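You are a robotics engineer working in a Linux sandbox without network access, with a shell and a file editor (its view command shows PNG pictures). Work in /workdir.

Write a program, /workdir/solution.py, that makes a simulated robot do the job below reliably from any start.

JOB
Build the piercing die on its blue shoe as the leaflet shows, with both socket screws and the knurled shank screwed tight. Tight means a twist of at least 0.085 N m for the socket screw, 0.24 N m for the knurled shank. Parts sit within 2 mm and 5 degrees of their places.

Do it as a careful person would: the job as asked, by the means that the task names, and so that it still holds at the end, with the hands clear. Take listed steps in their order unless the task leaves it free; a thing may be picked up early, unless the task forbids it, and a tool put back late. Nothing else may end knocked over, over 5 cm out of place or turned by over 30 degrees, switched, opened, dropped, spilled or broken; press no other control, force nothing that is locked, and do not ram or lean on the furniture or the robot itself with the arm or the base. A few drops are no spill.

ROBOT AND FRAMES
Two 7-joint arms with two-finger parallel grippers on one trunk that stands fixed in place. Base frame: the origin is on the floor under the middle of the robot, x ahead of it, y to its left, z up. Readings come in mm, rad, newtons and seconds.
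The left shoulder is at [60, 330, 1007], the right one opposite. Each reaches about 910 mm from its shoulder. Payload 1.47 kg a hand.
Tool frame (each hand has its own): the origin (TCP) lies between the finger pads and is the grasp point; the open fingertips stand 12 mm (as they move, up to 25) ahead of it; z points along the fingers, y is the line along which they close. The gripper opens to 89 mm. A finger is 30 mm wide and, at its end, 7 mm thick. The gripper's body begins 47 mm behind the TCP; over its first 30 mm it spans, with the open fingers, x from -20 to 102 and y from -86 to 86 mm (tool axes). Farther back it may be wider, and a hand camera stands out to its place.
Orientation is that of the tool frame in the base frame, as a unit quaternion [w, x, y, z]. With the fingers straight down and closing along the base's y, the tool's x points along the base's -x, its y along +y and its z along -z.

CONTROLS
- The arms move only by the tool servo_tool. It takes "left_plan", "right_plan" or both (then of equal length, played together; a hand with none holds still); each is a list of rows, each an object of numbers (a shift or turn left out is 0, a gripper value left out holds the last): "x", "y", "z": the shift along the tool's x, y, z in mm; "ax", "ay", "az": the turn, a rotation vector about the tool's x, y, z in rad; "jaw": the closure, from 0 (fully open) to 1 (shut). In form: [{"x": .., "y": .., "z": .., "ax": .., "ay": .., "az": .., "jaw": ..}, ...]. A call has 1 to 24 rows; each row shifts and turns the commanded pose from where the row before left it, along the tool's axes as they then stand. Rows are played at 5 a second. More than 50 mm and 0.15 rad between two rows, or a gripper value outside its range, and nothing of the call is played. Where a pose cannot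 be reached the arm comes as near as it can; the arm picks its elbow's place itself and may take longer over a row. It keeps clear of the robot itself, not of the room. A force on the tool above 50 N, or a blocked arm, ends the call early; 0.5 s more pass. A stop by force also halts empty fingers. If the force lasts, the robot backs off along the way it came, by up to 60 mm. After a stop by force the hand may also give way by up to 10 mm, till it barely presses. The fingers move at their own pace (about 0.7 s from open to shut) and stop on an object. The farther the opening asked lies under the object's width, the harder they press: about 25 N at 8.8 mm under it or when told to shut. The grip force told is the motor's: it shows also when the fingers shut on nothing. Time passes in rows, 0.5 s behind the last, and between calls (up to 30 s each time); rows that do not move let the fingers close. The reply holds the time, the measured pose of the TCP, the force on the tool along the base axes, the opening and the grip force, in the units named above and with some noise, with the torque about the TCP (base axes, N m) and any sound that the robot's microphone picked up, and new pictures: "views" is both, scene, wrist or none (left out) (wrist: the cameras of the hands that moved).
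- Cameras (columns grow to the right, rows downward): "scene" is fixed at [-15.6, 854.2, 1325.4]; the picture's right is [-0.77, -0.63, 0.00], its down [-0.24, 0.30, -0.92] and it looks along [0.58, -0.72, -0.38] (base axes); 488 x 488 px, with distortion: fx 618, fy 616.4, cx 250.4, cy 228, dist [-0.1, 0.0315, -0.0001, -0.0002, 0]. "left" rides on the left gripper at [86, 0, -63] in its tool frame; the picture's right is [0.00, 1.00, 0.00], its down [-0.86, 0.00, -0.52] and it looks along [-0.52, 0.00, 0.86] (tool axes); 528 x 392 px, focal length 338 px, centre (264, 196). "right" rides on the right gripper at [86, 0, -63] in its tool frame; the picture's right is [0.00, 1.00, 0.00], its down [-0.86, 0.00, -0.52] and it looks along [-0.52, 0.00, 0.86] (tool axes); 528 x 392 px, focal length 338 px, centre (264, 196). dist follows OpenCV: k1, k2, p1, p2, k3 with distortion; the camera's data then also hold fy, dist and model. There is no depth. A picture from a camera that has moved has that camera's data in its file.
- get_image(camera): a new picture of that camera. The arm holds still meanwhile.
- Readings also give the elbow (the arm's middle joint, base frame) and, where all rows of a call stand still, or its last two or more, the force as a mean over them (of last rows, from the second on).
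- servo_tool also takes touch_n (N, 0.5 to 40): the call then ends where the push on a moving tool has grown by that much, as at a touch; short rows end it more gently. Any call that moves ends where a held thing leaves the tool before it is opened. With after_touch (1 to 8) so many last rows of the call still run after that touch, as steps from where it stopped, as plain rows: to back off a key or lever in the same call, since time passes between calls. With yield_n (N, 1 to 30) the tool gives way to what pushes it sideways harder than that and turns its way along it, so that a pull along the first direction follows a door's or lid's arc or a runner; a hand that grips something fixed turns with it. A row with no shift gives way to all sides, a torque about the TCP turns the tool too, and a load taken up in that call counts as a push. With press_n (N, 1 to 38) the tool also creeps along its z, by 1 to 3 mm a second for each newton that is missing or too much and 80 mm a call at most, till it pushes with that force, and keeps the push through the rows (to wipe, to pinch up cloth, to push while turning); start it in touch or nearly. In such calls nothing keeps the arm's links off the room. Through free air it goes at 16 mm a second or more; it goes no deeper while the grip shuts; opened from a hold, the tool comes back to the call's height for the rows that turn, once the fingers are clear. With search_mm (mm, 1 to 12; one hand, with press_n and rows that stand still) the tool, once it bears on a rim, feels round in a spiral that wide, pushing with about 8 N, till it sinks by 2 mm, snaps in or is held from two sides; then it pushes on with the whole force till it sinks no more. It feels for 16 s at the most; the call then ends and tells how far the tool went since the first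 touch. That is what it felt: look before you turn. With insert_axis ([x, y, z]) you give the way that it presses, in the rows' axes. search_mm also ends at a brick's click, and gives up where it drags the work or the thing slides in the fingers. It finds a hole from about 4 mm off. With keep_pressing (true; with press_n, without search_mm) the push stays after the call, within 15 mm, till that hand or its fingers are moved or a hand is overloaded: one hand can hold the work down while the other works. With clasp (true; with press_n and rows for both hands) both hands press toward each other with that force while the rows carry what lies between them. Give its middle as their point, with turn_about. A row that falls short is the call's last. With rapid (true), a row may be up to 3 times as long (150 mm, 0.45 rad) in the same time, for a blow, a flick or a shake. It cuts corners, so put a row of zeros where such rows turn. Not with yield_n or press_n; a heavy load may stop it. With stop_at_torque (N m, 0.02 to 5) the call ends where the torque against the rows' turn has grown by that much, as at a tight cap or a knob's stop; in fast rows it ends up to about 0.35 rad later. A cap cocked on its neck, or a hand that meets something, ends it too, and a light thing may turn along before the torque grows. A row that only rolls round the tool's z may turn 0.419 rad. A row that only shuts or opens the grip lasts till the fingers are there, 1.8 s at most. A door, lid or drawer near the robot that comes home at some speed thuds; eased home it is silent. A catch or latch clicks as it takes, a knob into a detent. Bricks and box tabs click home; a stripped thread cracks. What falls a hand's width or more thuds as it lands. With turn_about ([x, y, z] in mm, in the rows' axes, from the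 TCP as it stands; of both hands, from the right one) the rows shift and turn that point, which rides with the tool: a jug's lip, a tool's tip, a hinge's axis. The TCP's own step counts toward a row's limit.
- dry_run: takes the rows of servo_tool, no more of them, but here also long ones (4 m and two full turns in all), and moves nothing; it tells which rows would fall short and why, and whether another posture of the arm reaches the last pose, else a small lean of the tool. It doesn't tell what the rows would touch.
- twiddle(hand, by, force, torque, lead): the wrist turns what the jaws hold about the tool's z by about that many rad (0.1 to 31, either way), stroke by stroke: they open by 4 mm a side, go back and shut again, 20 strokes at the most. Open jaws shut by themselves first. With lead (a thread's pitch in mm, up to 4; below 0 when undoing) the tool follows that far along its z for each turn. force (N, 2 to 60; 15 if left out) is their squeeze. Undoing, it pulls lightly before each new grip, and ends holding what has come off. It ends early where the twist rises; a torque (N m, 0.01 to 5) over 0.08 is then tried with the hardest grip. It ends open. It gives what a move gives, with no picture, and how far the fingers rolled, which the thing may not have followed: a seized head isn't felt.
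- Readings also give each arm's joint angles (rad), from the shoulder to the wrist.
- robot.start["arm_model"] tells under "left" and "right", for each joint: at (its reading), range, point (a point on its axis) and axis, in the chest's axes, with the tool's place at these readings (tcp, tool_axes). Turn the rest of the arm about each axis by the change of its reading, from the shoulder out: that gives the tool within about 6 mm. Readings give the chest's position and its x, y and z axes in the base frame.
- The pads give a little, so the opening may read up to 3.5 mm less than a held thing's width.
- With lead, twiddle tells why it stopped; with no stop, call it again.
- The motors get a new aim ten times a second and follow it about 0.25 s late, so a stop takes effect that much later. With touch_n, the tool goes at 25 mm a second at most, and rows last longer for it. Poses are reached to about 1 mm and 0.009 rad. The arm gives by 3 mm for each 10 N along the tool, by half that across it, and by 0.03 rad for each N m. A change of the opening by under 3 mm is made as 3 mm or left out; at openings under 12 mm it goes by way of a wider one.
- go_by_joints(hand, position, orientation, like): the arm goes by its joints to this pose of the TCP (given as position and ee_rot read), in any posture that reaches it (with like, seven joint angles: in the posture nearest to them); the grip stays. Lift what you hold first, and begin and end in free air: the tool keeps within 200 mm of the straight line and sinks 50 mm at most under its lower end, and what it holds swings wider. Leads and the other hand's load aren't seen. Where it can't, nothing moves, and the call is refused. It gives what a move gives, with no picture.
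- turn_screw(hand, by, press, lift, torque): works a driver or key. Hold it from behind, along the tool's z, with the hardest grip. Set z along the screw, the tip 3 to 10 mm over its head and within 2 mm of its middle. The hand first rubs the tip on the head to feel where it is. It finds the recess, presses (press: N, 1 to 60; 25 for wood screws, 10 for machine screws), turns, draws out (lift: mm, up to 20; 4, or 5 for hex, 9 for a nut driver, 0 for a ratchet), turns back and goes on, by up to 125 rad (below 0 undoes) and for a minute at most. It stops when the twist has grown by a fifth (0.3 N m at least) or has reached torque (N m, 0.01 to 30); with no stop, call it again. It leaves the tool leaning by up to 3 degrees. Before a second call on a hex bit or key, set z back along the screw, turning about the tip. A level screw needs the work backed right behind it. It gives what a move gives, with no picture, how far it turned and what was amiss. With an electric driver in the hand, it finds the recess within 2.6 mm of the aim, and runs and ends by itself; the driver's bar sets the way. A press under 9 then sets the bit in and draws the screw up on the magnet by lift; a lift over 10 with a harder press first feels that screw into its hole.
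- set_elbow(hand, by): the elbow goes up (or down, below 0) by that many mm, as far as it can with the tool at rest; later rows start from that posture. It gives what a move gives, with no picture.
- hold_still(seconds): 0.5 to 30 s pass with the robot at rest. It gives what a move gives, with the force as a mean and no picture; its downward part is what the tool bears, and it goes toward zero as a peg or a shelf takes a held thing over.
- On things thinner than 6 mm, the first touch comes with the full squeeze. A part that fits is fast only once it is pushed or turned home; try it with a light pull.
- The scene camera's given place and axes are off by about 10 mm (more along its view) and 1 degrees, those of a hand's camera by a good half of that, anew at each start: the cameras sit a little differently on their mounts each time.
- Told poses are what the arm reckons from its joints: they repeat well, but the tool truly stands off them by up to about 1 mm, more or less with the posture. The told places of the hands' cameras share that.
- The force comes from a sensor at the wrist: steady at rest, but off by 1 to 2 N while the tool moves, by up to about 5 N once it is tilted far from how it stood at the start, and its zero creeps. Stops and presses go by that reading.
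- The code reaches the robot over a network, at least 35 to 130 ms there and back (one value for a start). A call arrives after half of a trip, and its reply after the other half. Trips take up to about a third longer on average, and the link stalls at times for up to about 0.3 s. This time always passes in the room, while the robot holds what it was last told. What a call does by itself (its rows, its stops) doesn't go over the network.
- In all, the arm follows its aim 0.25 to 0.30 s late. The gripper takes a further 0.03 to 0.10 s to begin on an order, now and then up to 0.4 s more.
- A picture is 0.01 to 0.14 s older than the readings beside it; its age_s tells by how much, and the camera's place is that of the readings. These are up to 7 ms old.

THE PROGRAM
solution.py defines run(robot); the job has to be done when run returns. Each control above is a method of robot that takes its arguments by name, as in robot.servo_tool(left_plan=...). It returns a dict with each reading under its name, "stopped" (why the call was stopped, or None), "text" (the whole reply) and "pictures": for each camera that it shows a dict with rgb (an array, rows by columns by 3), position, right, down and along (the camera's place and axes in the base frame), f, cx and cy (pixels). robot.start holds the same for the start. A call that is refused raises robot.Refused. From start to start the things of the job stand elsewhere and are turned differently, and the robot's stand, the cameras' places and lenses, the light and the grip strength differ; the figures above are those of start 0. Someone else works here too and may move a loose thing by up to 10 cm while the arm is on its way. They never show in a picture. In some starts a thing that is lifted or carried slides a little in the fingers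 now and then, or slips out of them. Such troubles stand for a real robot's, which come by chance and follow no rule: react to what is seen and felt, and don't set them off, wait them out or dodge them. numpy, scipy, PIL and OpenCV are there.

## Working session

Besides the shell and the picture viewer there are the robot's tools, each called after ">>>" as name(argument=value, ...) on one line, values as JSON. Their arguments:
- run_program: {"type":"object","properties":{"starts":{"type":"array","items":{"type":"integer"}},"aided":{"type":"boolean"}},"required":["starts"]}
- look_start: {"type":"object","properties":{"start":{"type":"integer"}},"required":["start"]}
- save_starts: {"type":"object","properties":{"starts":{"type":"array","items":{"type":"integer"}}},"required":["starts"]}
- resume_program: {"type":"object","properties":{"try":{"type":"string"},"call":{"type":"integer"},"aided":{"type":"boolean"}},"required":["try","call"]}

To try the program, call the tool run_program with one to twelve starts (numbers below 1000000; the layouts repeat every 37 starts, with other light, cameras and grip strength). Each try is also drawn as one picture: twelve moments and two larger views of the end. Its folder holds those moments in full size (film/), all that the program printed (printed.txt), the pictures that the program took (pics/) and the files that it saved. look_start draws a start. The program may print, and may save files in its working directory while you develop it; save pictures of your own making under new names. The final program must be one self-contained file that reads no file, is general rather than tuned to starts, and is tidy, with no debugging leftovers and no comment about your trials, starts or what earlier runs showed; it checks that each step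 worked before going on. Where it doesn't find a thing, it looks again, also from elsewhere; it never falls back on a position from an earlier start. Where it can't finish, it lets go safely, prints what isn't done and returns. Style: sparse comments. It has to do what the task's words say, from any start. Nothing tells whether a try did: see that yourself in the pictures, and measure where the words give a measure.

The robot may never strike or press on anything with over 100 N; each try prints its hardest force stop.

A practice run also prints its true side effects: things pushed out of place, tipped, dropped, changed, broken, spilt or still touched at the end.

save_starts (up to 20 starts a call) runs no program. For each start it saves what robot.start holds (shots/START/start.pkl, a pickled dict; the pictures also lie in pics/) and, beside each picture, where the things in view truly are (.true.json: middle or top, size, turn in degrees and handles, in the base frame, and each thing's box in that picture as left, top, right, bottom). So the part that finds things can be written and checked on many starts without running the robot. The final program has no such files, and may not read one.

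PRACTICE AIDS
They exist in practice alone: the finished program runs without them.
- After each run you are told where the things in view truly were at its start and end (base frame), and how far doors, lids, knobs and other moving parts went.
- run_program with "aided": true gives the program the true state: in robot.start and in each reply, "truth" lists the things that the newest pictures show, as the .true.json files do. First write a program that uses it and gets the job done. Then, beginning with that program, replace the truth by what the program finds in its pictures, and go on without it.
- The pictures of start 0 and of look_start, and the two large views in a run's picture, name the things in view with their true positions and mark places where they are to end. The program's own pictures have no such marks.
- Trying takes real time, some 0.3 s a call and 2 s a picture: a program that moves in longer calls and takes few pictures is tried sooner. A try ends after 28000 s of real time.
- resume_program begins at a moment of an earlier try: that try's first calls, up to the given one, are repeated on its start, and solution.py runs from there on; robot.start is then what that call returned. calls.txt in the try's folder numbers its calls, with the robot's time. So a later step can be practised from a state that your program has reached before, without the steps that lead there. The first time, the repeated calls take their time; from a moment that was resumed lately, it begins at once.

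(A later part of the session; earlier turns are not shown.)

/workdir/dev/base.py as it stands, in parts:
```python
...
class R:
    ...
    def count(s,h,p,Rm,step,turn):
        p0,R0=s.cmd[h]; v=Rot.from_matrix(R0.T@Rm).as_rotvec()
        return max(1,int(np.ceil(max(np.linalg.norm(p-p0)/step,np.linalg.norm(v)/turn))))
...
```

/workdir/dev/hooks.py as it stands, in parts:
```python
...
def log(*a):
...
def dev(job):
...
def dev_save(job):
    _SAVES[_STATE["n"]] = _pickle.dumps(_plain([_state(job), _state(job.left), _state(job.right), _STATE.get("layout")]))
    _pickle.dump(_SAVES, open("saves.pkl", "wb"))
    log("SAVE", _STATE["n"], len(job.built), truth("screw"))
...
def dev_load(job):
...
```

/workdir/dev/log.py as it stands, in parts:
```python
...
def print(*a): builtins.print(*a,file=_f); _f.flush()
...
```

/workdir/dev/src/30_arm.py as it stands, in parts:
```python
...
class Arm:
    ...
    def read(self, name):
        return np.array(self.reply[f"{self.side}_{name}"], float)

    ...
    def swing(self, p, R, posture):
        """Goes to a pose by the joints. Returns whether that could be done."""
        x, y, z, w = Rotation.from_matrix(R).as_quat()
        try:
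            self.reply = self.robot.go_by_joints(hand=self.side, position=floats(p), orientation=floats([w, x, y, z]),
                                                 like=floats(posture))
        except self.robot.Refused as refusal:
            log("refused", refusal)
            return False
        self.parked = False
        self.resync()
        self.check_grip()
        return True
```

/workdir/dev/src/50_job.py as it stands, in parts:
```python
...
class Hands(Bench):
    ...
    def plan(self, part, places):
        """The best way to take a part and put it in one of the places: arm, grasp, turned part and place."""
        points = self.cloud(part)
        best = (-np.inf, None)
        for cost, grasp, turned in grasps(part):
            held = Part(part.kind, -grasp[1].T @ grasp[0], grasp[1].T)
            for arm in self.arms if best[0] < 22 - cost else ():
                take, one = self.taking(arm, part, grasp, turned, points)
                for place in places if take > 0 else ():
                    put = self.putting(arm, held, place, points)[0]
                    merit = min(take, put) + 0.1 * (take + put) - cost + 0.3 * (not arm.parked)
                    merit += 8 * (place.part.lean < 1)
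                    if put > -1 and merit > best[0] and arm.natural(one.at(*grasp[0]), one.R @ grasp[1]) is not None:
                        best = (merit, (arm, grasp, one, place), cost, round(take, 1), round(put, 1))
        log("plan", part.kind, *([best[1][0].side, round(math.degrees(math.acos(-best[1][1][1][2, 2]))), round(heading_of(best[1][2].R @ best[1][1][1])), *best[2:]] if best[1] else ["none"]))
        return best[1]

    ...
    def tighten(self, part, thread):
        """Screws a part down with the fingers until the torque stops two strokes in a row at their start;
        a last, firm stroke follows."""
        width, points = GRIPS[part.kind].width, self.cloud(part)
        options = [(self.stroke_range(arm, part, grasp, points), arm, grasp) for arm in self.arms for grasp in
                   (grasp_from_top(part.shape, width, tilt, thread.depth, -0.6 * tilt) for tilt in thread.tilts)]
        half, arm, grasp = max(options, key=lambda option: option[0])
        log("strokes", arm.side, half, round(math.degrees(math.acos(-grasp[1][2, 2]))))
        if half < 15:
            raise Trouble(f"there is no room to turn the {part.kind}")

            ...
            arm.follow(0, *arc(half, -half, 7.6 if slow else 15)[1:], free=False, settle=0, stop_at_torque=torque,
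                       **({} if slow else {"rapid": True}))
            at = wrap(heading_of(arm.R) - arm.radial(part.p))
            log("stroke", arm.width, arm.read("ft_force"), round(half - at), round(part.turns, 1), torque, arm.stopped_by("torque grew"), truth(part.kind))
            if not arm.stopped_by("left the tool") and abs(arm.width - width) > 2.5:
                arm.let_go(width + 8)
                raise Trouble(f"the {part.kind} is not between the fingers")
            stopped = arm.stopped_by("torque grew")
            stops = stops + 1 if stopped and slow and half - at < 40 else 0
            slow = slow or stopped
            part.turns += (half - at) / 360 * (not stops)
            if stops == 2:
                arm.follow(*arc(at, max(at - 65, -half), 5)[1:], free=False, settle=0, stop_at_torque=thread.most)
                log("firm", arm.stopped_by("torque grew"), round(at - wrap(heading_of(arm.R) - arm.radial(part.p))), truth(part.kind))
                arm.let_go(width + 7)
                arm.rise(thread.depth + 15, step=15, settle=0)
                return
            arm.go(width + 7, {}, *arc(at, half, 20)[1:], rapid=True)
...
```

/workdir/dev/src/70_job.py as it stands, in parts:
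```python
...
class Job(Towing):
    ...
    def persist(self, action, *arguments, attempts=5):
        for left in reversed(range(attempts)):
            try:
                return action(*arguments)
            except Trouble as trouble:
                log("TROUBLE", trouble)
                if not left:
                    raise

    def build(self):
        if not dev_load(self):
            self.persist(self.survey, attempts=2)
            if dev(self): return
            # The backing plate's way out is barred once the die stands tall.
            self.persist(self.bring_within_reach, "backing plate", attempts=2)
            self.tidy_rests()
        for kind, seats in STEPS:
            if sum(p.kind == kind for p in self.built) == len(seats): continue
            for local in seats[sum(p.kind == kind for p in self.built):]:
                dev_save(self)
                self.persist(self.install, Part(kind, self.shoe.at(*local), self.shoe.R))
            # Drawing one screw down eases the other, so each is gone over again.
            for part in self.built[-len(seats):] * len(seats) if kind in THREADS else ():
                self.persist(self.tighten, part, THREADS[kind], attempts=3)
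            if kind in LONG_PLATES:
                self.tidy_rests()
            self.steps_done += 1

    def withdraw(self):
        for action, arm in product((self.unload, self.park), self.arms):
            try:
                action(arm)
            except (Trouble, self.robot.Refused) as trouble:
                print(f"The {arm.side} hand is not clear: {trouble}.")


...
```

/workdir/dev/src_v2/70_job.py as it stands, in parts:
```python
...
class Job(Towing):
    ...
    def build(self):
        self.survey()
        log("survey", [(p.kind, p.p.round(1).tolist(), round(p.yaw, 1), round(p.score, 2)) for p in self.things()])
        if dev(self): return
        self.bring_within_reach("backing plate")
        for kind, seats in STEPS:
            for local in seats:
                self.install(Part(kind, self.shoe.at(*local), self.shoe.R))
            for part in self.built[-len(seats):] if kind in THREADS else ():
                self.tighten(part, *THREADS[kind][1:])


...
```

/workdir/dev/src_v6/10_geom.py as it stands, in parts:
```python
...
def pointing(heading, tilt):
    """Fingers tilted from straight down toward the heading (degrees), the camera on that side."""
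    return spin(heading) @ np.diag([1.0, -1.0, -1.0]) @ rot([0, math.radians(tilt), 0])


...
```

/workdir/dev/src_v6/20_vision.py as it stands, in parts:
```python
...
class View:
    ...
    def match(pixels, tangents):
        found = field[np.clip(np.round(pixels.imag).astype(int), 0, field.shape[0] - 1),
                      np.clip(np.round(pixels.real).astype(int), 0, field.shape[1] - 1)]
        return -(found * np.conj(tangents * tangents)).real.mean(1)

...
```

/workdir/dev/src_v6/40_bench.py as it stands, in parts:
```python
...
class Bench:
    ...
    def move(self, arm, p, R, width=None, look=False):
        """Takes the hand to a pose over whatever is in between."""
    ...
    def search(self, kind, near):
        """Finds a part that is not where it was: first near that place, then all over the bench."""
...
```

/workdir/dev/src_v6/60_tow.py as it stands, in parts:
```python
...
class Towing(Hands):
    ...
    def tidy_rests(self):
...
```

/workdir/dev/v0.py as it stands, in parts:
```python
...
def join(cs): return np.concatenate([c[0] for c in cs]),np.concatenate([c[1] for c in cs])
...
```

View /workdir/runs/025_start57/film.png

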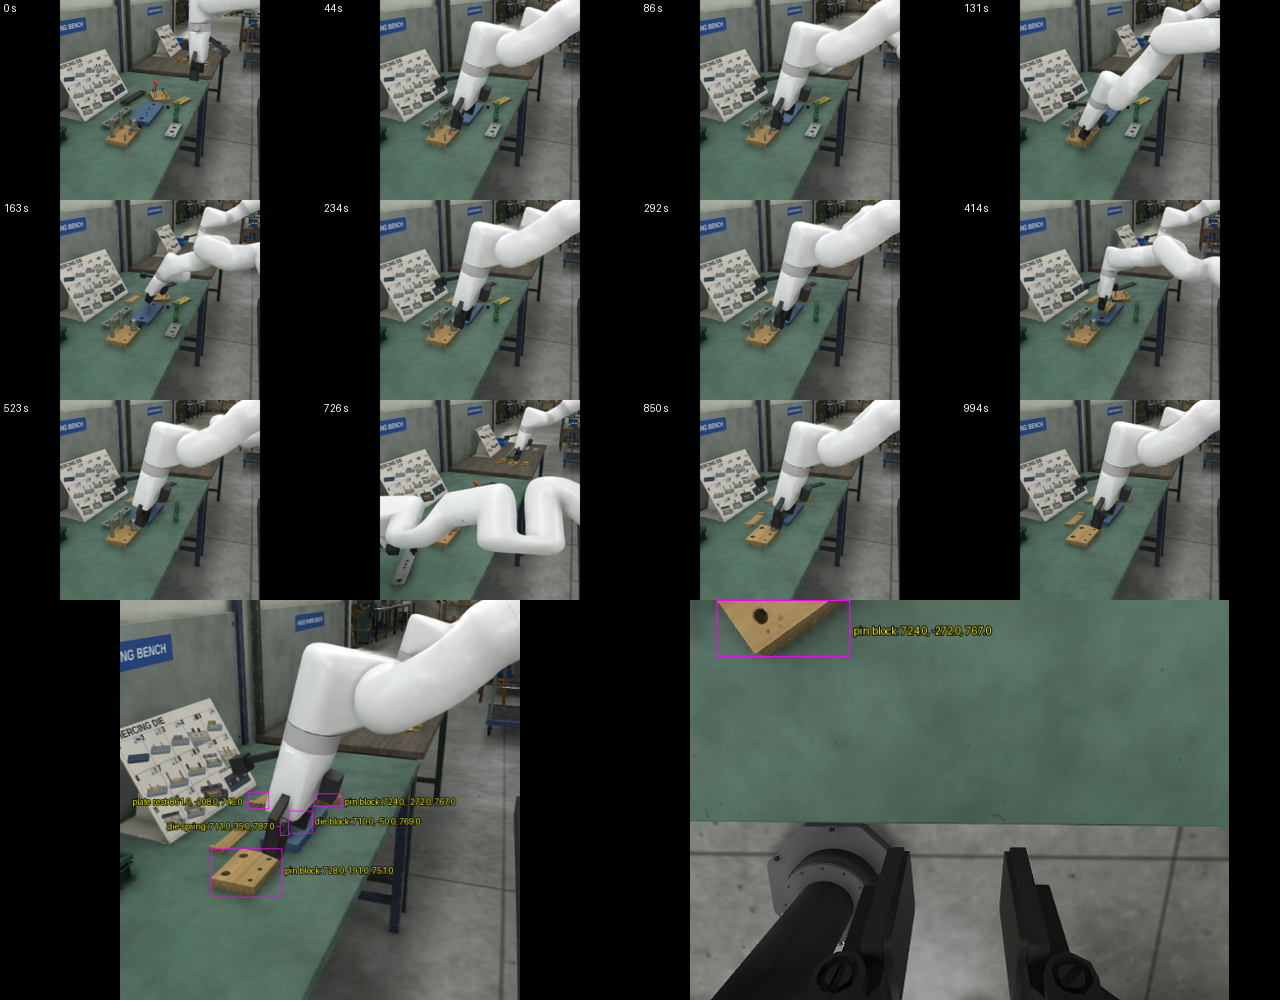

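```bash
cd /workdir/dev; python3 - <<'EOF'
f='src/50_job.py'; s=open(f).read()
s=s.replace('''            stops = stops + 1 if stopped and slow and half - at < 40 else 0
''','''            # The fingers may slide over a flat of the head before they catch on a corner.
            stops = stops + 1 if stopped and slow and half - at < 62 else 0
''')
s=s.replace('''stops two strokes in a row at their start;
        a last, firm stroke follows."""''','''stops two strokes in a row early;
        a last, firm stroke follows."""''')
open(f,'w').write(s)
f='src/70_job.py'; s=open(f).read()
s=s.replace('''                if not left:
                    raise
''','''                if not left:
                    raise
                print(f"Trying again: {trouble}.")
''')
s=s.replace('''    def withdraw(self):
        for action, arm in product((self.unload, self.park), self.arms):''','''    def draw_back(self, arm):
        self.move(arm, [450, 190 * arm.sign, 1000], pointing(-25 * arm.sign, 35))

    def withdraw(self):
        for action, arm in product((self.unload, self.park, self.draw_back), self.arms):''')
open(f,'w').write(s)
EOF
cat > clean.py <<'EOF'
"""Writes the final program: the sources without development lines."""
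import glob,re,sys
s=''.join(open(f).read() for f in sorted(glob.glob('/workdir/dev/src/*.py')))
def sub(a,b):
    global s
    assert s.count(a)==1,(a,s.count(a)); s=s.replace(a,b)
sub('''        if not dev_load(self):
            self.persist(self.survey, attempts=2)
            if dev(self): return
            # The backing plate's way out is barred once the die stands tall.
            self.persist(self.bring_within_reach, "backing plate", attempts=2)
            self.tidy_rests()
''','''        self.persist(self.survey, attempts=2)
        # The backing plate's way out is barred once the die stands tall.
        self.persist(self.bring_within_reach, "backing plate", attempts=2)
        self.tidy_rests()
''')
sub('''            if sum(p.kind == kind for p in self.built) == len(seats): continue
            for local in seats[sum(p.kind == kind for p in self.built):]:
                dev_save(self)
''','''            for local in seats:
''')
sub(', cost, round(take, 1), round(put, 1))',')')
sub('except self.robot.Refused as refusal:','except self.robot.Refused:')
sub('''                except Trouble as trouble:
                    log("TROUBLE", trouble)
''','''                except Trouble as trouble:
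                    print(f"Left for later: {trouble}.")
''')
s=''.join(l for l in s.splitlines(True) if not re.match(r'\s*(for .*: )?log\(',l))
assert not re.search(r'\b(log\(|truth|dev_|dev\()',s.replace('np.log(',''))
open(sys.argv[1],'w').write(s)
EOF
python3 clean.py /tmp/final.py; python3 -m py_compile /tmp/final.py; wc /tmp/final.py; awk 'length>120' /tmp/final.py; python3 -m pyflakes /tmp/final.py 2>&1 | head; python3 t12.py "[24,25]" | tail -3; cp -r src src_v7; ./build.sh plain.py; nproc
```

```text
  1988  13072 100678 /tmp/final.py
        return max(((min(self.merit(arm, one.at(*grasp[0]) + way, one.R @ grasp[1], width, points) for way in ways), one)
            shifts = np.arange(0, 170, 10)[:, None] * spin(turn + (bearing(part.axis) if part.lying else part.yaw))[:, 0]
                if room[n] > 1 and not tight[n] and (bars[n] < -135 if end > 0 else bars[n] > -88 and abs(bars[n]) > 12):
python3.13: No module named pyflakes
24 t=803 n=353 sw=1 cpu 14 []
25 t=825 n=362 sw=1 cpu 16 ['PUSH backing plate']
2
```

>>> run_program(starts=[61,62,63,64,65,66,67,68])

```text
start 61: the program ran to its end; ended at 962 s after 409 calls; force stops 0; side effects: none; picture: runs/026_start61/film.png
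truly, at the start (base frame, mm): die block middle [539.0, 173.0, 747.0], turned -86.0 degrees; stripper bridge middle [570.0, -247.0, 746.0], turned -86.0 degrees; punch plate middle [870.0, 53.0, 758.0], turned -99.0 degrees; backing plate middle [859.0, -181.0, 757.0], turned -106.0 degrees; guide pillar middle [713.0, 204.0, 796.0], turned -91.0 degrees; die spring middle [581.0, 72.0, 765.0], turned -83.0 degrees; steel dowel middle [653.0, 210.0, 768.0], turned -91.0 degrees; die bush middle [614.0, 20.0, 747.0], turned -117.0 degrees; piercing punch middle [655.0, -230.0, 765.0], turned -75.0 degrees; guide pillar middle [712.0, 124.0, 796.0], turned -91.0 degrees; die spring middle [548.0, -136.0, 765.0], turned -58.0 degrees; steel dowel middle [652.0, 165.0, 768.0], turned -91.0 degrees; die bush middle [586.0, -62.0, 747.0], turned -114.0 degrees; piercing punch middle [666.0, -273.0, 765.0], turned -75.0 degrees; socket screw middle [678.0, -317.0, 765.0], turned -75.0 degrees; socket screw middle [736.0, -301.0, 765.0], turned -75.0 degrees
truly, at the end (base frame, mm): die block middle [710.0, -50.0, 769.0], turned -90.0 degrees; stripper bridge middle [710.0, -50.0, 783.0], turned -89.0 degrees; punch plate middle [710.0, -50.0, 817.0], turned -91.0 degrees; backing plate middle [710.0, -50.0, 826.0], turned -91.0 degrees; guide pillar middle [711.0, 35.0, 796.0], turned -91.0 degrees; die spring middle [710.0, -135.0, 787.0], turned -111.0 degrees; piercing punch middle [710.0, -31.0, 803.0], turned -80.0 degrees; guide pillar middle [710.0, -135.0, 796.0], turned -105.0 degrees; die spring middle [710.0, 35.0, 787.0], turned -58.0 degrees; piercing punch middle [710.0, -69.0, 803.0], turned -75.0 degrees; socket screw middle [722.0, -4.0, 776.0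], turned -83.0 degrees; socket screw middle [698.0, -96.0, 776.0], turned -110.0 degrees; knurled shank middle [710.0, -50.0, 848.0], turned -95.0 degrees; hex key middle [716.0, -228.0, 802.0], turned -75.0 degrees; pin block middle [682.0, 164.0, 751.0], turned -91.0 degrees; pin block middle [694.0, -265.0, 767.0], turned -75.0 degrees

start 62: the program ran to its end; ended at 954 s after 401 calls; force stops 0; side effects: none; picture: runs/026_start62/film.png
truly, at the start (base frame, mm): die block middle [549.0, 177.0, 747.0], turned -89.0 degrees; stripper bridge middle [602.0, -261.0, 746.0], turned -95.0 degrees; punch plate middle [830.0, 100.0, 758.0], turned -94.0 degrees; backing plate middle [872.0, -133.0, 757.0], turned -91.0 degrees; guide pillar middle [733.0, 221.0, 796.0], turned -85.0 degrees; die spring middle [596.0, 33.0, 765.0], turned -63.0 degrees; steel dowel middle [672.0, 221.0, 768.0], turned -85.0 degrees; die bush middle [619.0, -23.0, 747.0], turned -104.0 degrees; piercing punch middle [690.0, -241.0, 765.0], turned -65.0 degrees; guide pillar middle [740.0, 142.0, 796.0], turned -85.0 degrees; die spring middle [569.0, -139.0, 765.0], turned -66.0 degrees; steel dowel middle [677.0, 176.0, 768.0], turned -85.0 degrees; die bush middle [563.0, -33.0, 747.0], turned -78.0 degrees; piercing punch middle [709.0, -282.0, 765.0], turned -65.0 degrees; socket screw middle [728.0, -322.0, 765.0], turned -65.0 degrees; socket screw middle [783.0, -297.0, 765.0], turned -65.0 degrees
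truly, at the end (base frame, mm): die block middle [709.0, -50.0, 769.0], turned -90.0 degrees; stripper bridge middle [710.0, -50.0, 783.0], turned -90.0 degrees; punch plate middle [710.0, -50.0, 817.0], turned -91.0 degrees; backing plate middle [710.0, -50.0, 826.0], turned -90.0 degrees; guide pillar middle [710.0, 35.0, 796.0], turned -91.0 degrees; die spring middle [710.0, 35.0, 787.0], turned -62.0 degrees; guide pillar middle [709.0, -135.0, 796.0], turned -102.0 degrees; die spring middle [710.0, -135.0, 787.0], turned -64.0 degrees; knurled shank middle [710.0, -50.0, 848.0], turned -96.0 degrees; hex key middle [751.0, -229.0, 802.0], turned -65.0 degrees; pin block middle [705.0, 179.0, 751.0], turned -85.0 degrees; die shoe middle [710.0, -50.0, 751.0], turned -90.0 degrees; pin block middle [736.0, -269.0, 767.0], turned -65.0 degrees

start 63: the program ran to its end; ended at 238 s after 82 calls; force stops 0; side effects: none; picture: runs/026_start63/film.png
truly, at the start (base frame, mm): die block middle [545.0, 149.0, 747.0], turned -78.0 degrees; stripper bridge middle [588.0, -288.0, 746.0], turned -76.0 degrees; punch plate middle [853.0, 89.0, 758.0], turned -89.0 degrees; backing plate middle [829.0, -147.0, 757.0], turned -79.0 degrees; guide pillar middle [754.0, 199.0, 796.0], turned -116.0 degrees; die spring middle [539.0, -77.0, 765.0], turned -69.0 degrees; steel dowel middle [702.0, 229.0, 768.0], turned -116.0 degrees; die bush middle [596.0, 6.0, 747.0], turned -54.0 degrees; piercing punch middle [683.0, -223.0, 765.0], turned -89.0 degrees; guide pillar middle [719.0, 127.0, 796.0], turned -116.0 degrees; die spring middle [557.0, -176.0, 765.0], turned -104.0 degrees; steel dowel middle [682.0, 189.0, 768.0], turned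 -116.0 degrees; die bush middle [612.0, -136.0, 747.0], turned -88.0 degrees; piercing punch middle [684.0, -268.0, 765.0], turned -89.0 degrees; socket screw middle [684.0, -313.0, 765.0], turned -89.0 degrees; socket screw middle [744.0, -313.0, 765.0], turned -89.0 degrees
truly, at the end (base frame, mm): die block middle [710.0, -50.0, 770.0], turned -90.0 degrees; stripper bridge middle [588.0, -288.0, 746.0], turned -76.0 degrees; punch plate middle [853.0, 89.0, 758.0], turned -89.0 degrees; backing plate middle [727.0, -520.0, 744.0], turned -113.0 degrees; guide pillar middle [754.0, 199.0, 796.0], turned -116.0 degrees; die spring middle [539.0, -77.0, 765.0], turned -69.0 degrees; steel dowel middle [698.0, -4.0, 769.0], turned -121.0 degrees; die bush middle [596.0, 6.0, 747.0], turned -54.0 degrees; piercing punch middle [683.0, -223.0, 765.0], turned -89.0 degrees; guide pillar middle [719.0, 127.0, 796.0], turned -116.0 degrees; die spring middle [557.0, -176.0, 765.0], turned -104.0 degrees; steel dowel middle [722.0, -96.0, 769.0], turned -124.0 degrees; die bush middle [612.0, -136.0, 747.0], turned -88.0 degrees; piercing punch middle [684.0, -268.0, 765.0], turned -89.0 degrees; socket screw middle [684.0, -313.0, 765.0], turned -89.0 degrees; socket screw middle [744.0, -313.0, 765.0], turned -89.0 degrees
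Trying again: there is no room to take the bush.
Trying again: there is no room to take the bush.
Trying again: there is no room to take the bush.
Trying again: there is no room to take the bush.
Stopped: there is no room to take the bush. Not done: bush, stripper, screw, pillar, spring, punch plate, punch, backing plate, shank.

start 64: the program ran to its end; ended at 1751 s after 859 calls; force stops 0; side effects: none; picture: runs/026_start64/film.png
truly, at the start (base frame, mm): die block middle [563.0, 163.0, 747.0], turned -90.0 degrees; stripper bridge middle [601.0, -310.0, 746.0], turned -83.0 degrees; punch plate middle [877.0, 102.0, 758.0], turned -87.0 degrees; backing plate middle [853.0, -169.0, 757.0], turned -69.0 degrees; guide pillar middle [712.0, 229.0, 796.0], turned -65.0 degrees; die spring middle [613.0, 66.0, 765.0], turned -100.0 degrees; steel dowel middle [655.0, 208.0, 768.0], turned -65.0 degrees; die bush middle [611.0, 20.0, 747.0], turned -111.0 degrees; piercing punch middle [678.0, -235.0, 765.0], turned -83.0 degrees; guide pillar middle [746.0, 157.0, 796.0], turned -65.0 degrees; die spring middle [545.0, -62.0, 765.0], turned -64.0 degrees; steel dowel middle [674.0, 168.0, 768.0], turned -65.0 degrees; die bush middle [559.0, -122.0, 747.0], turned -96.0 degrees; piercing punch middle [684.0, -279.0, 765.0], turned -83.0 degrees; socket screw middle [689.0, -324.0, 765.0], turned -83.0 degrees; socket screw middle [748.0, -317.0, 765.0], turned -83.0 degrees
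truly, at the end (base frame, mm): die block middle [709.0, -50.0, 769.0], turned -90.0 degrees; stripper bridge middle [709.0, -50.0, 783.0], turned 90.0 degrees; punch plate middle [709.0, -49.0, 817.0], turned -90.0 degrees; backing plate middle [734.0, -502.0, 744.0], turned -108.0 degrees; guide pillar middle [710.0, 36.0, 796.0], turned -60.0 degrees; die spring middle [710.0, 36.0, 787.0], turned -100.0 degrees; piercing punch middle [709.0, -31.0, 803.0], turned -102.0 degrees; guide pillar middle [708.0, -134.0, 796.0], turned -76.0 degrees; die spring middle [708.0, -134.0, 787.0], turned -64.0 degrees; steel dowel middle [721.0, -96.0, 768.0], turned -101.0 degrees; piercing punch middle [561.0, -99.0, 759.0], turned -91.0 degrees; socket screw middle [721.0, -4.0, 776.0], turned -85.0 degrees; knurled shank middle [693.0, 127.0, 780.0], turned -65.0 degrees; hex key middle [739.0, -243.0, 802.0], turned -84.0 degrees; pin block middle [701.0, 180.0, 751.0], turned -65.0 degrees; pin block middle [712.0, -276.0, 767.0], turned -84.0 degrees
Trying again: the right arm was stopped on its way.
Trying again: the punch does not go in.
Trying again: the punch does not go in.
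Trying again: the punch does not go in.
Stopped: the punch does not go in. Not done: punch, backing plate, shank.

start 65: the program ran to its end; ended at 225 s after 74 calls; force stops 0; side effects: none; picture: runs/026_start65/film.png
truly, at the start (base frame, mm): die block middle [589.0, 219.0, 747.0], turned -96.0 degrees; stripper bridge middle [562.0, -290.0, 746.0], turned -110.0 degrees; punch plate middle [852.0, 86.0, 758.0], turned -87.0 degrees; backing plate middle [833.0, -189.0, 757.0], turned -104.0 degrees; guide pillar middle [738.0, 237.0, 796.0], turned -75.0 degrees; die spring middle [588.0, 70.0, 765.0], turned -79.0 degrees; steel dowel middle [679.0, 226.0, 768.0], turned -75.0 degrees; die bush middle [630.0, 62.0, 747.0], turned -81.0 degrees; piercing punch middle [667.0, -259.0, 765.0], turned -95.0 degrees; guide pillar middle [759.0, 160.0, 796.0], turned -75.0 degrees; die spring middle [555.0, -122.0, 765.0], turned -67.0 degrees; steel dowel middle [690.0, 183.0, 768.0], turned -75.0 degrees; die bush middle [630.0, -147.0, 747.0], turned -64.0 degrees; piercing punch middle [663.0, -304.0, 765.0], turned -95.0 degrees; socket screw middle [659.0, -348.0, 765.0], turned -95.0 degrees; socket screw middle [719.0, -354.0, 765.0], turned -95.0 degrees
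truly, at the end (base frame, mm): die block middle [711.0, -50.0, 770.0], turned -90.0 degrees; stripper bridge middle [562.0, -290.0, 746.0], turned -110.0 degrees; punch plate middle [852.0, 86.0, 758.0], turned -87.0 degrees; backing plate middle [743.0, -499.0, 744.0], turned -113.0 degrees; guide pillar middle [738.0, 237.0, 796.0], turned -75.0 degrees; die spring middle [588.0, 70.0, 765.0], turned -79.0 degrees; steel dowel middle [698.0, -4.0, 769.0], turned -78.0 degrees; die bush middle [630.0, 62.0, 747.0], turned -81.0 degrees; piercing punch middle [667.0, -259.0, 765.0], turned -95.0 degrees; guide pillar middle [759.0, 160.0, 796.0], turned -75.0 degrees; die spring middle [555.0, -122.0, 765.0], turned -67.0 degrees; steel dowel middle [722.0, -96.0, 769.0], turned -76.0 degrees; die bush middle [630.0, -147.0, 747.0], turned -64.0 degrees; piercing punch middle [663.0, -304.0, 765.0], turned -95.0 degrees; socket screw middle [659.0, -348.0, 765.0], turned -95.0 degrees; socket screw middle [719.0, -354.0, 765.0], turned -95.0 degrees
Trying again: there is no room to take the bush.
Trying again: there is no room to take the bush.
Trying again: there is no room to take the bush.
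Trying again: there is no room to take the bush.
Stopped: there is no room to take the bush. Not done: bush, stripper, screw, pillar, spring, punch plate, punch, backing plate, shank.

start 66: the program ran to its end; ended at 1026 s after 412 calls; force stops 0; side effects: none; picture: runs/026_start66/film.png
truly, at the start (base frame, mm): die block middle [559.0, 193.0, 747.0], turned -87.0 degrees; stripper bridge middle [603.0, -239.0, 746.0], turned -94.0 degrees; punch plate middle [855.0, 73.0, 758.0], turned -68.0 degrees; backing plate middle [867.0, -183.0, 757.0], turned -105.0 degrees; guide pillar middle [752.0, 204.0, 796.0], turned -99.0 degrees; die spring middle [557.0, 42.0, 765.0], turned -61.0 degrees; steel dowel middle [694.0, 218.0, 768.0], turned -99.0 degrees; die bush middle [606.0, -36.0, 747.0], turned -100.0 degrees; piercing punch middle [708.0, -235.0, 765.0], turned -83.0 degrees; guide pillar middle [739.0, 125.0, 796.0], turned -99.0 degrees; die spring middle [530.0, -50.0, 765.0], turned -70.0 degrees; steel dowel middle [686.0, 174.0, 768.0], turned -99.0 degrees; die bush middle [623.0, -130.0, 747.0], turned -122.0 degrees; piercing punch middle [713.0, -280.0, 765.0], turned -83.0 degrees; socket screw middle [718.0, -324.0, 765.0], turned -83.0 degrees; socket screw middle [778.0, -318.0, 765.0], turned -83.0 degrees
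truly, at the end (base frame, mm): die block middle [710.0, -50.0, 769.0], turned -90.0 degrees; stripper bridge middle [710.0, -50.0, 783.0], turned -89.0 degrees; punch plate middle [711.0, -50.0, 817.0], turned -91.0 degrees; backing plate middle [711.0, -50.0, 826.0], turned -91.0 degrees; guide pillar middle [711.0, 35.0, 796.0], turned -104.0 degrees; die spring middle [711.0, 36.0, 787.0], turned -62.0 degrees; piercing punch middle [711.0, -31.0, 803.0], turned -91.0 degrees; guide pillar middle [710.0, -135.0, 796.0], turned -121.0 degrees; die spring middle [710.0, -135.0, 787.0], turned -70.0 degrees; steel dowel middle [722.0, -96.0, 769.0], turned -103.0 degrees; piercing punch middle [710.0, -69.0, 803.0], turned -90.0 degrees; socket screw middle [722.0, -4.0, 776.0], turned -92.0 degrees; socket screw middle [698.0, -96.0, 776.0], turned -93.0 degrees; knurled shank middle [711.0, -50.0, 848.0], turned -108.0 degrees; pin block middle [716.0, 169.0, 751.0], turned -99.0 degrees; die shoe middle [710.0, -50.0, 751.0], turned -90.0 degrees
Trying again: the stripper slipped out of the fingers.

start 67: the program ran to its end; ended at 961 s after 400 calls; force stops 0; side effects: none; picture: runs/026_start67/film.png
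truly, at the start (base frame, mm): die block middle [566.0, 186.0, 747.0], turned -98.0 degrees; stripper bridge middle [556.0, -237.0, 746.0], turned -110.0 degrees; punch plate middle [859.0, 88.0, 758.0], turned -110.0 degrees; backing plate middle [851.0, -204.0, 757.0], turned -105.0 degrees; guide pillar middle [763.0, 240.0, 796.0], turned -93.0 degrees; die spring middle [561.0, 57.0, 765.0], turned -87.0 degrees; steel dowel middle [703.0, 248.0, 768.0], turned -93.0 degrees; die bush middle [599.0, -45.0, 747.0], turned -116.0 degrees; piercing punch middle [669.0, -261.0, 765.0], turned -88.0 degrees; guide pillar middle [759.0, 160.0, 796.0], turned -93.0 degrees; die spring middle [529.0, -113.0, 765.0], turned -88.0 degrees; steel dowel middle [701.0, 203.0, 768.0], turned -93.0 degrees; die bush middle [562.0, -74.0, 747.0], turned -104.0 degrees; piercing punch middle [670.0, -306.0, 765.0], turned -88.0 degrees; socket screw middle [672.0, -351.0, 765.0], turned -88.0 degrees; knurled shank middle [699.0, 158.0, 780.0], turned -93.0 degrees
truly, at the end (base frame, mm): die block middle [709.0, -50.0, 769.0], turned -90.0 degrees; stripper bridge middle [709.0, -50.0, 783.0], turned -89.0 degrees; punch plate middle [709.0, -50.0, 817.0], turned -90.0 degrees; backing plate middle [709.0, -50.0, 826.0], turned -90.0 degrees; guide pillar middle [709.0, 35.0, 796.0], turned -90.0 degrees; die spring middle [709.0, 36.0, 787.0], turned -88.0 degrees; guide pillar middle [709.0, -135.0, 796.0], turned -105.0 degrees; die spring middle [710.0, -134.0, 787.0], turned -86.0 degrees; knurled shank middle [709.0, -50.0, 848.0], turned -96.0 degrees; hex key middle [729.0, -275.0, 802.0], turned -88.0 degrees; pin block middle [700.0, -306.0, 767.0], turned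 -88.0 degrees; pin block middle [731.0, 201.0, 751.0], turned -93.0 degrees; die shoe middle [709.0, -50.0, 751.0], turned -90.0 degrees

start 68: the program ran to its end; ended at 992 s after 402 calls; force stops 0; side effects: none; picture: runs/026_start68/film.png
truly, at the start (base frame, mm): die block middle [567.0, 139.0, 747.0], turned -105.0 degrees; stripper bridge middle [581.0, -313.0, 746.0], turned -73.0 degrees; punch plate middle [864.0, 95.0, 758.0], turned -105.0 degrees; backing plate middle [824.0, -220.0, 757.0], turned -103.0 degrees; guide pillar middle [716.0, 230.0, 796.0], turned -79.0 degrees; die spring middle [571.0, 27.0, 765.0], turned -99.0 degrees; steel dowel middle [656.0, 224.0, 768.0], turned -79.0 degrees; die bush middle [622.0, -37.0, 747.0], turned -64.0 degrees; piercing punch middle [665.0, -209.0, 765.0], turned -93.0 degrees; guide pillar middle [731.0, 152.0, 796.0], turned -79.0 degrees; die spring middle [543.0, -63.0, 765.0], turned -109.0 degrees; steel dowel middle [665.0, 180.0, 768.0], turned -79.0 degrees; die bush middle [586.0, -25.0, 747.0], turned -88.0 degrees; piercing punch middle [662.0, -254.0, 765.0], turned -93.0 degrees; socket screw middle [660.0, -299.0, 765.0], turned -93.0 degrees; socket screw middle [720.0, -302.0, 765.0], turned -93.0 degrees
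truly, at the end (base frame, mm): die block middle [709.0, -50.0, 769.0], turned -89.0 degrees; stripper bridge middle [709.0, -50.0, 783.0], turned 91.0 degrees; punch plate middle [709.0, -51.0, 817.0], turned -90.0 degrees; backing plate middle [709.0, -51.0, 826.0], turned -90.0 degrees; guide pillar middle [709.0, 35.0, 796.0], turned -76.0 degrees; die spring middle [709.0, 35.0, 787.0], turned -99.0 degrees; guide pillar middle [710.0, -135.0, 796.0], turned -89.0 degrees; die spring middle [710.0, -135.0, 787.0], turned -110.0 degrees; steel dowel middle [722.0, -96.0, 769.0], turned -78.0 degrees; socket screw middle [721.0, -4.0, 776.0], turned -94.0 degrees; knurled shank middle [709.0, -51.0, 848.0], turned -80.0 degrees; hex key middle [724.0, -227.0, 802.0], turned -93.0 degrees; pin block middle [694.0, 185.0, 751.0], turned -79.0 degrees; pin block middle [692.0, -256.0, 767.0], turned -93.0 degrees; die shoe middle [709.0, -50.0, 751.0], turned -90.0 degrees
```

```bash
cd /workdir; ls; ls dev dev/src; wc -l dev/src/*; ls runs | tail -20
```

```text
dev
pics
runs
shots
solution.py
start0
dev:
base.py
brief.py
build.sh
cal.pkl
clean.py
core.py
exp1.py
exp2.py
exp3.py
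exp4.py
hooks.py
kin.py
lay.py
lg.py
log.py
mock.py
modes.py
mont.py
mounts.pkl
plain.py
show.py
src
src_v1
src_v2
src_v3
src_v4
src_v5
src_v6
src_v7
t1.py
t10.py
t11.py
t12.py
t13.py
t14.py
t15.py
t16.py
t17.py
t2.py
t3.py
t4.py
t5.py
t6.py
t7.py
t8.py
t9.py
v0.py

dev/src:
10_geom.py
20_vision.py
30_arm.py
40_bench.py
50_job.py
60_tow.py
70_job.py
   271 dev/src/10_geom.py
   372 dev/src/20_vision.py
   271 dev/src/30_arm.py
   302 dev/src/40_bench.py
   494 dev/src/50_job.py
   196 dev/src/60_tow.py
   120 dev/src/70_job.py
  2026 total
023_start53
023_start54
023_start55
023_start56
024_start50
024_start53
024_start54
024_start55
025_start57
025_start58
025_start59
025_start60
026_start61
026_start62
026_start63
026_start64
026_start65
026_start66
026_start67
026_start68
```

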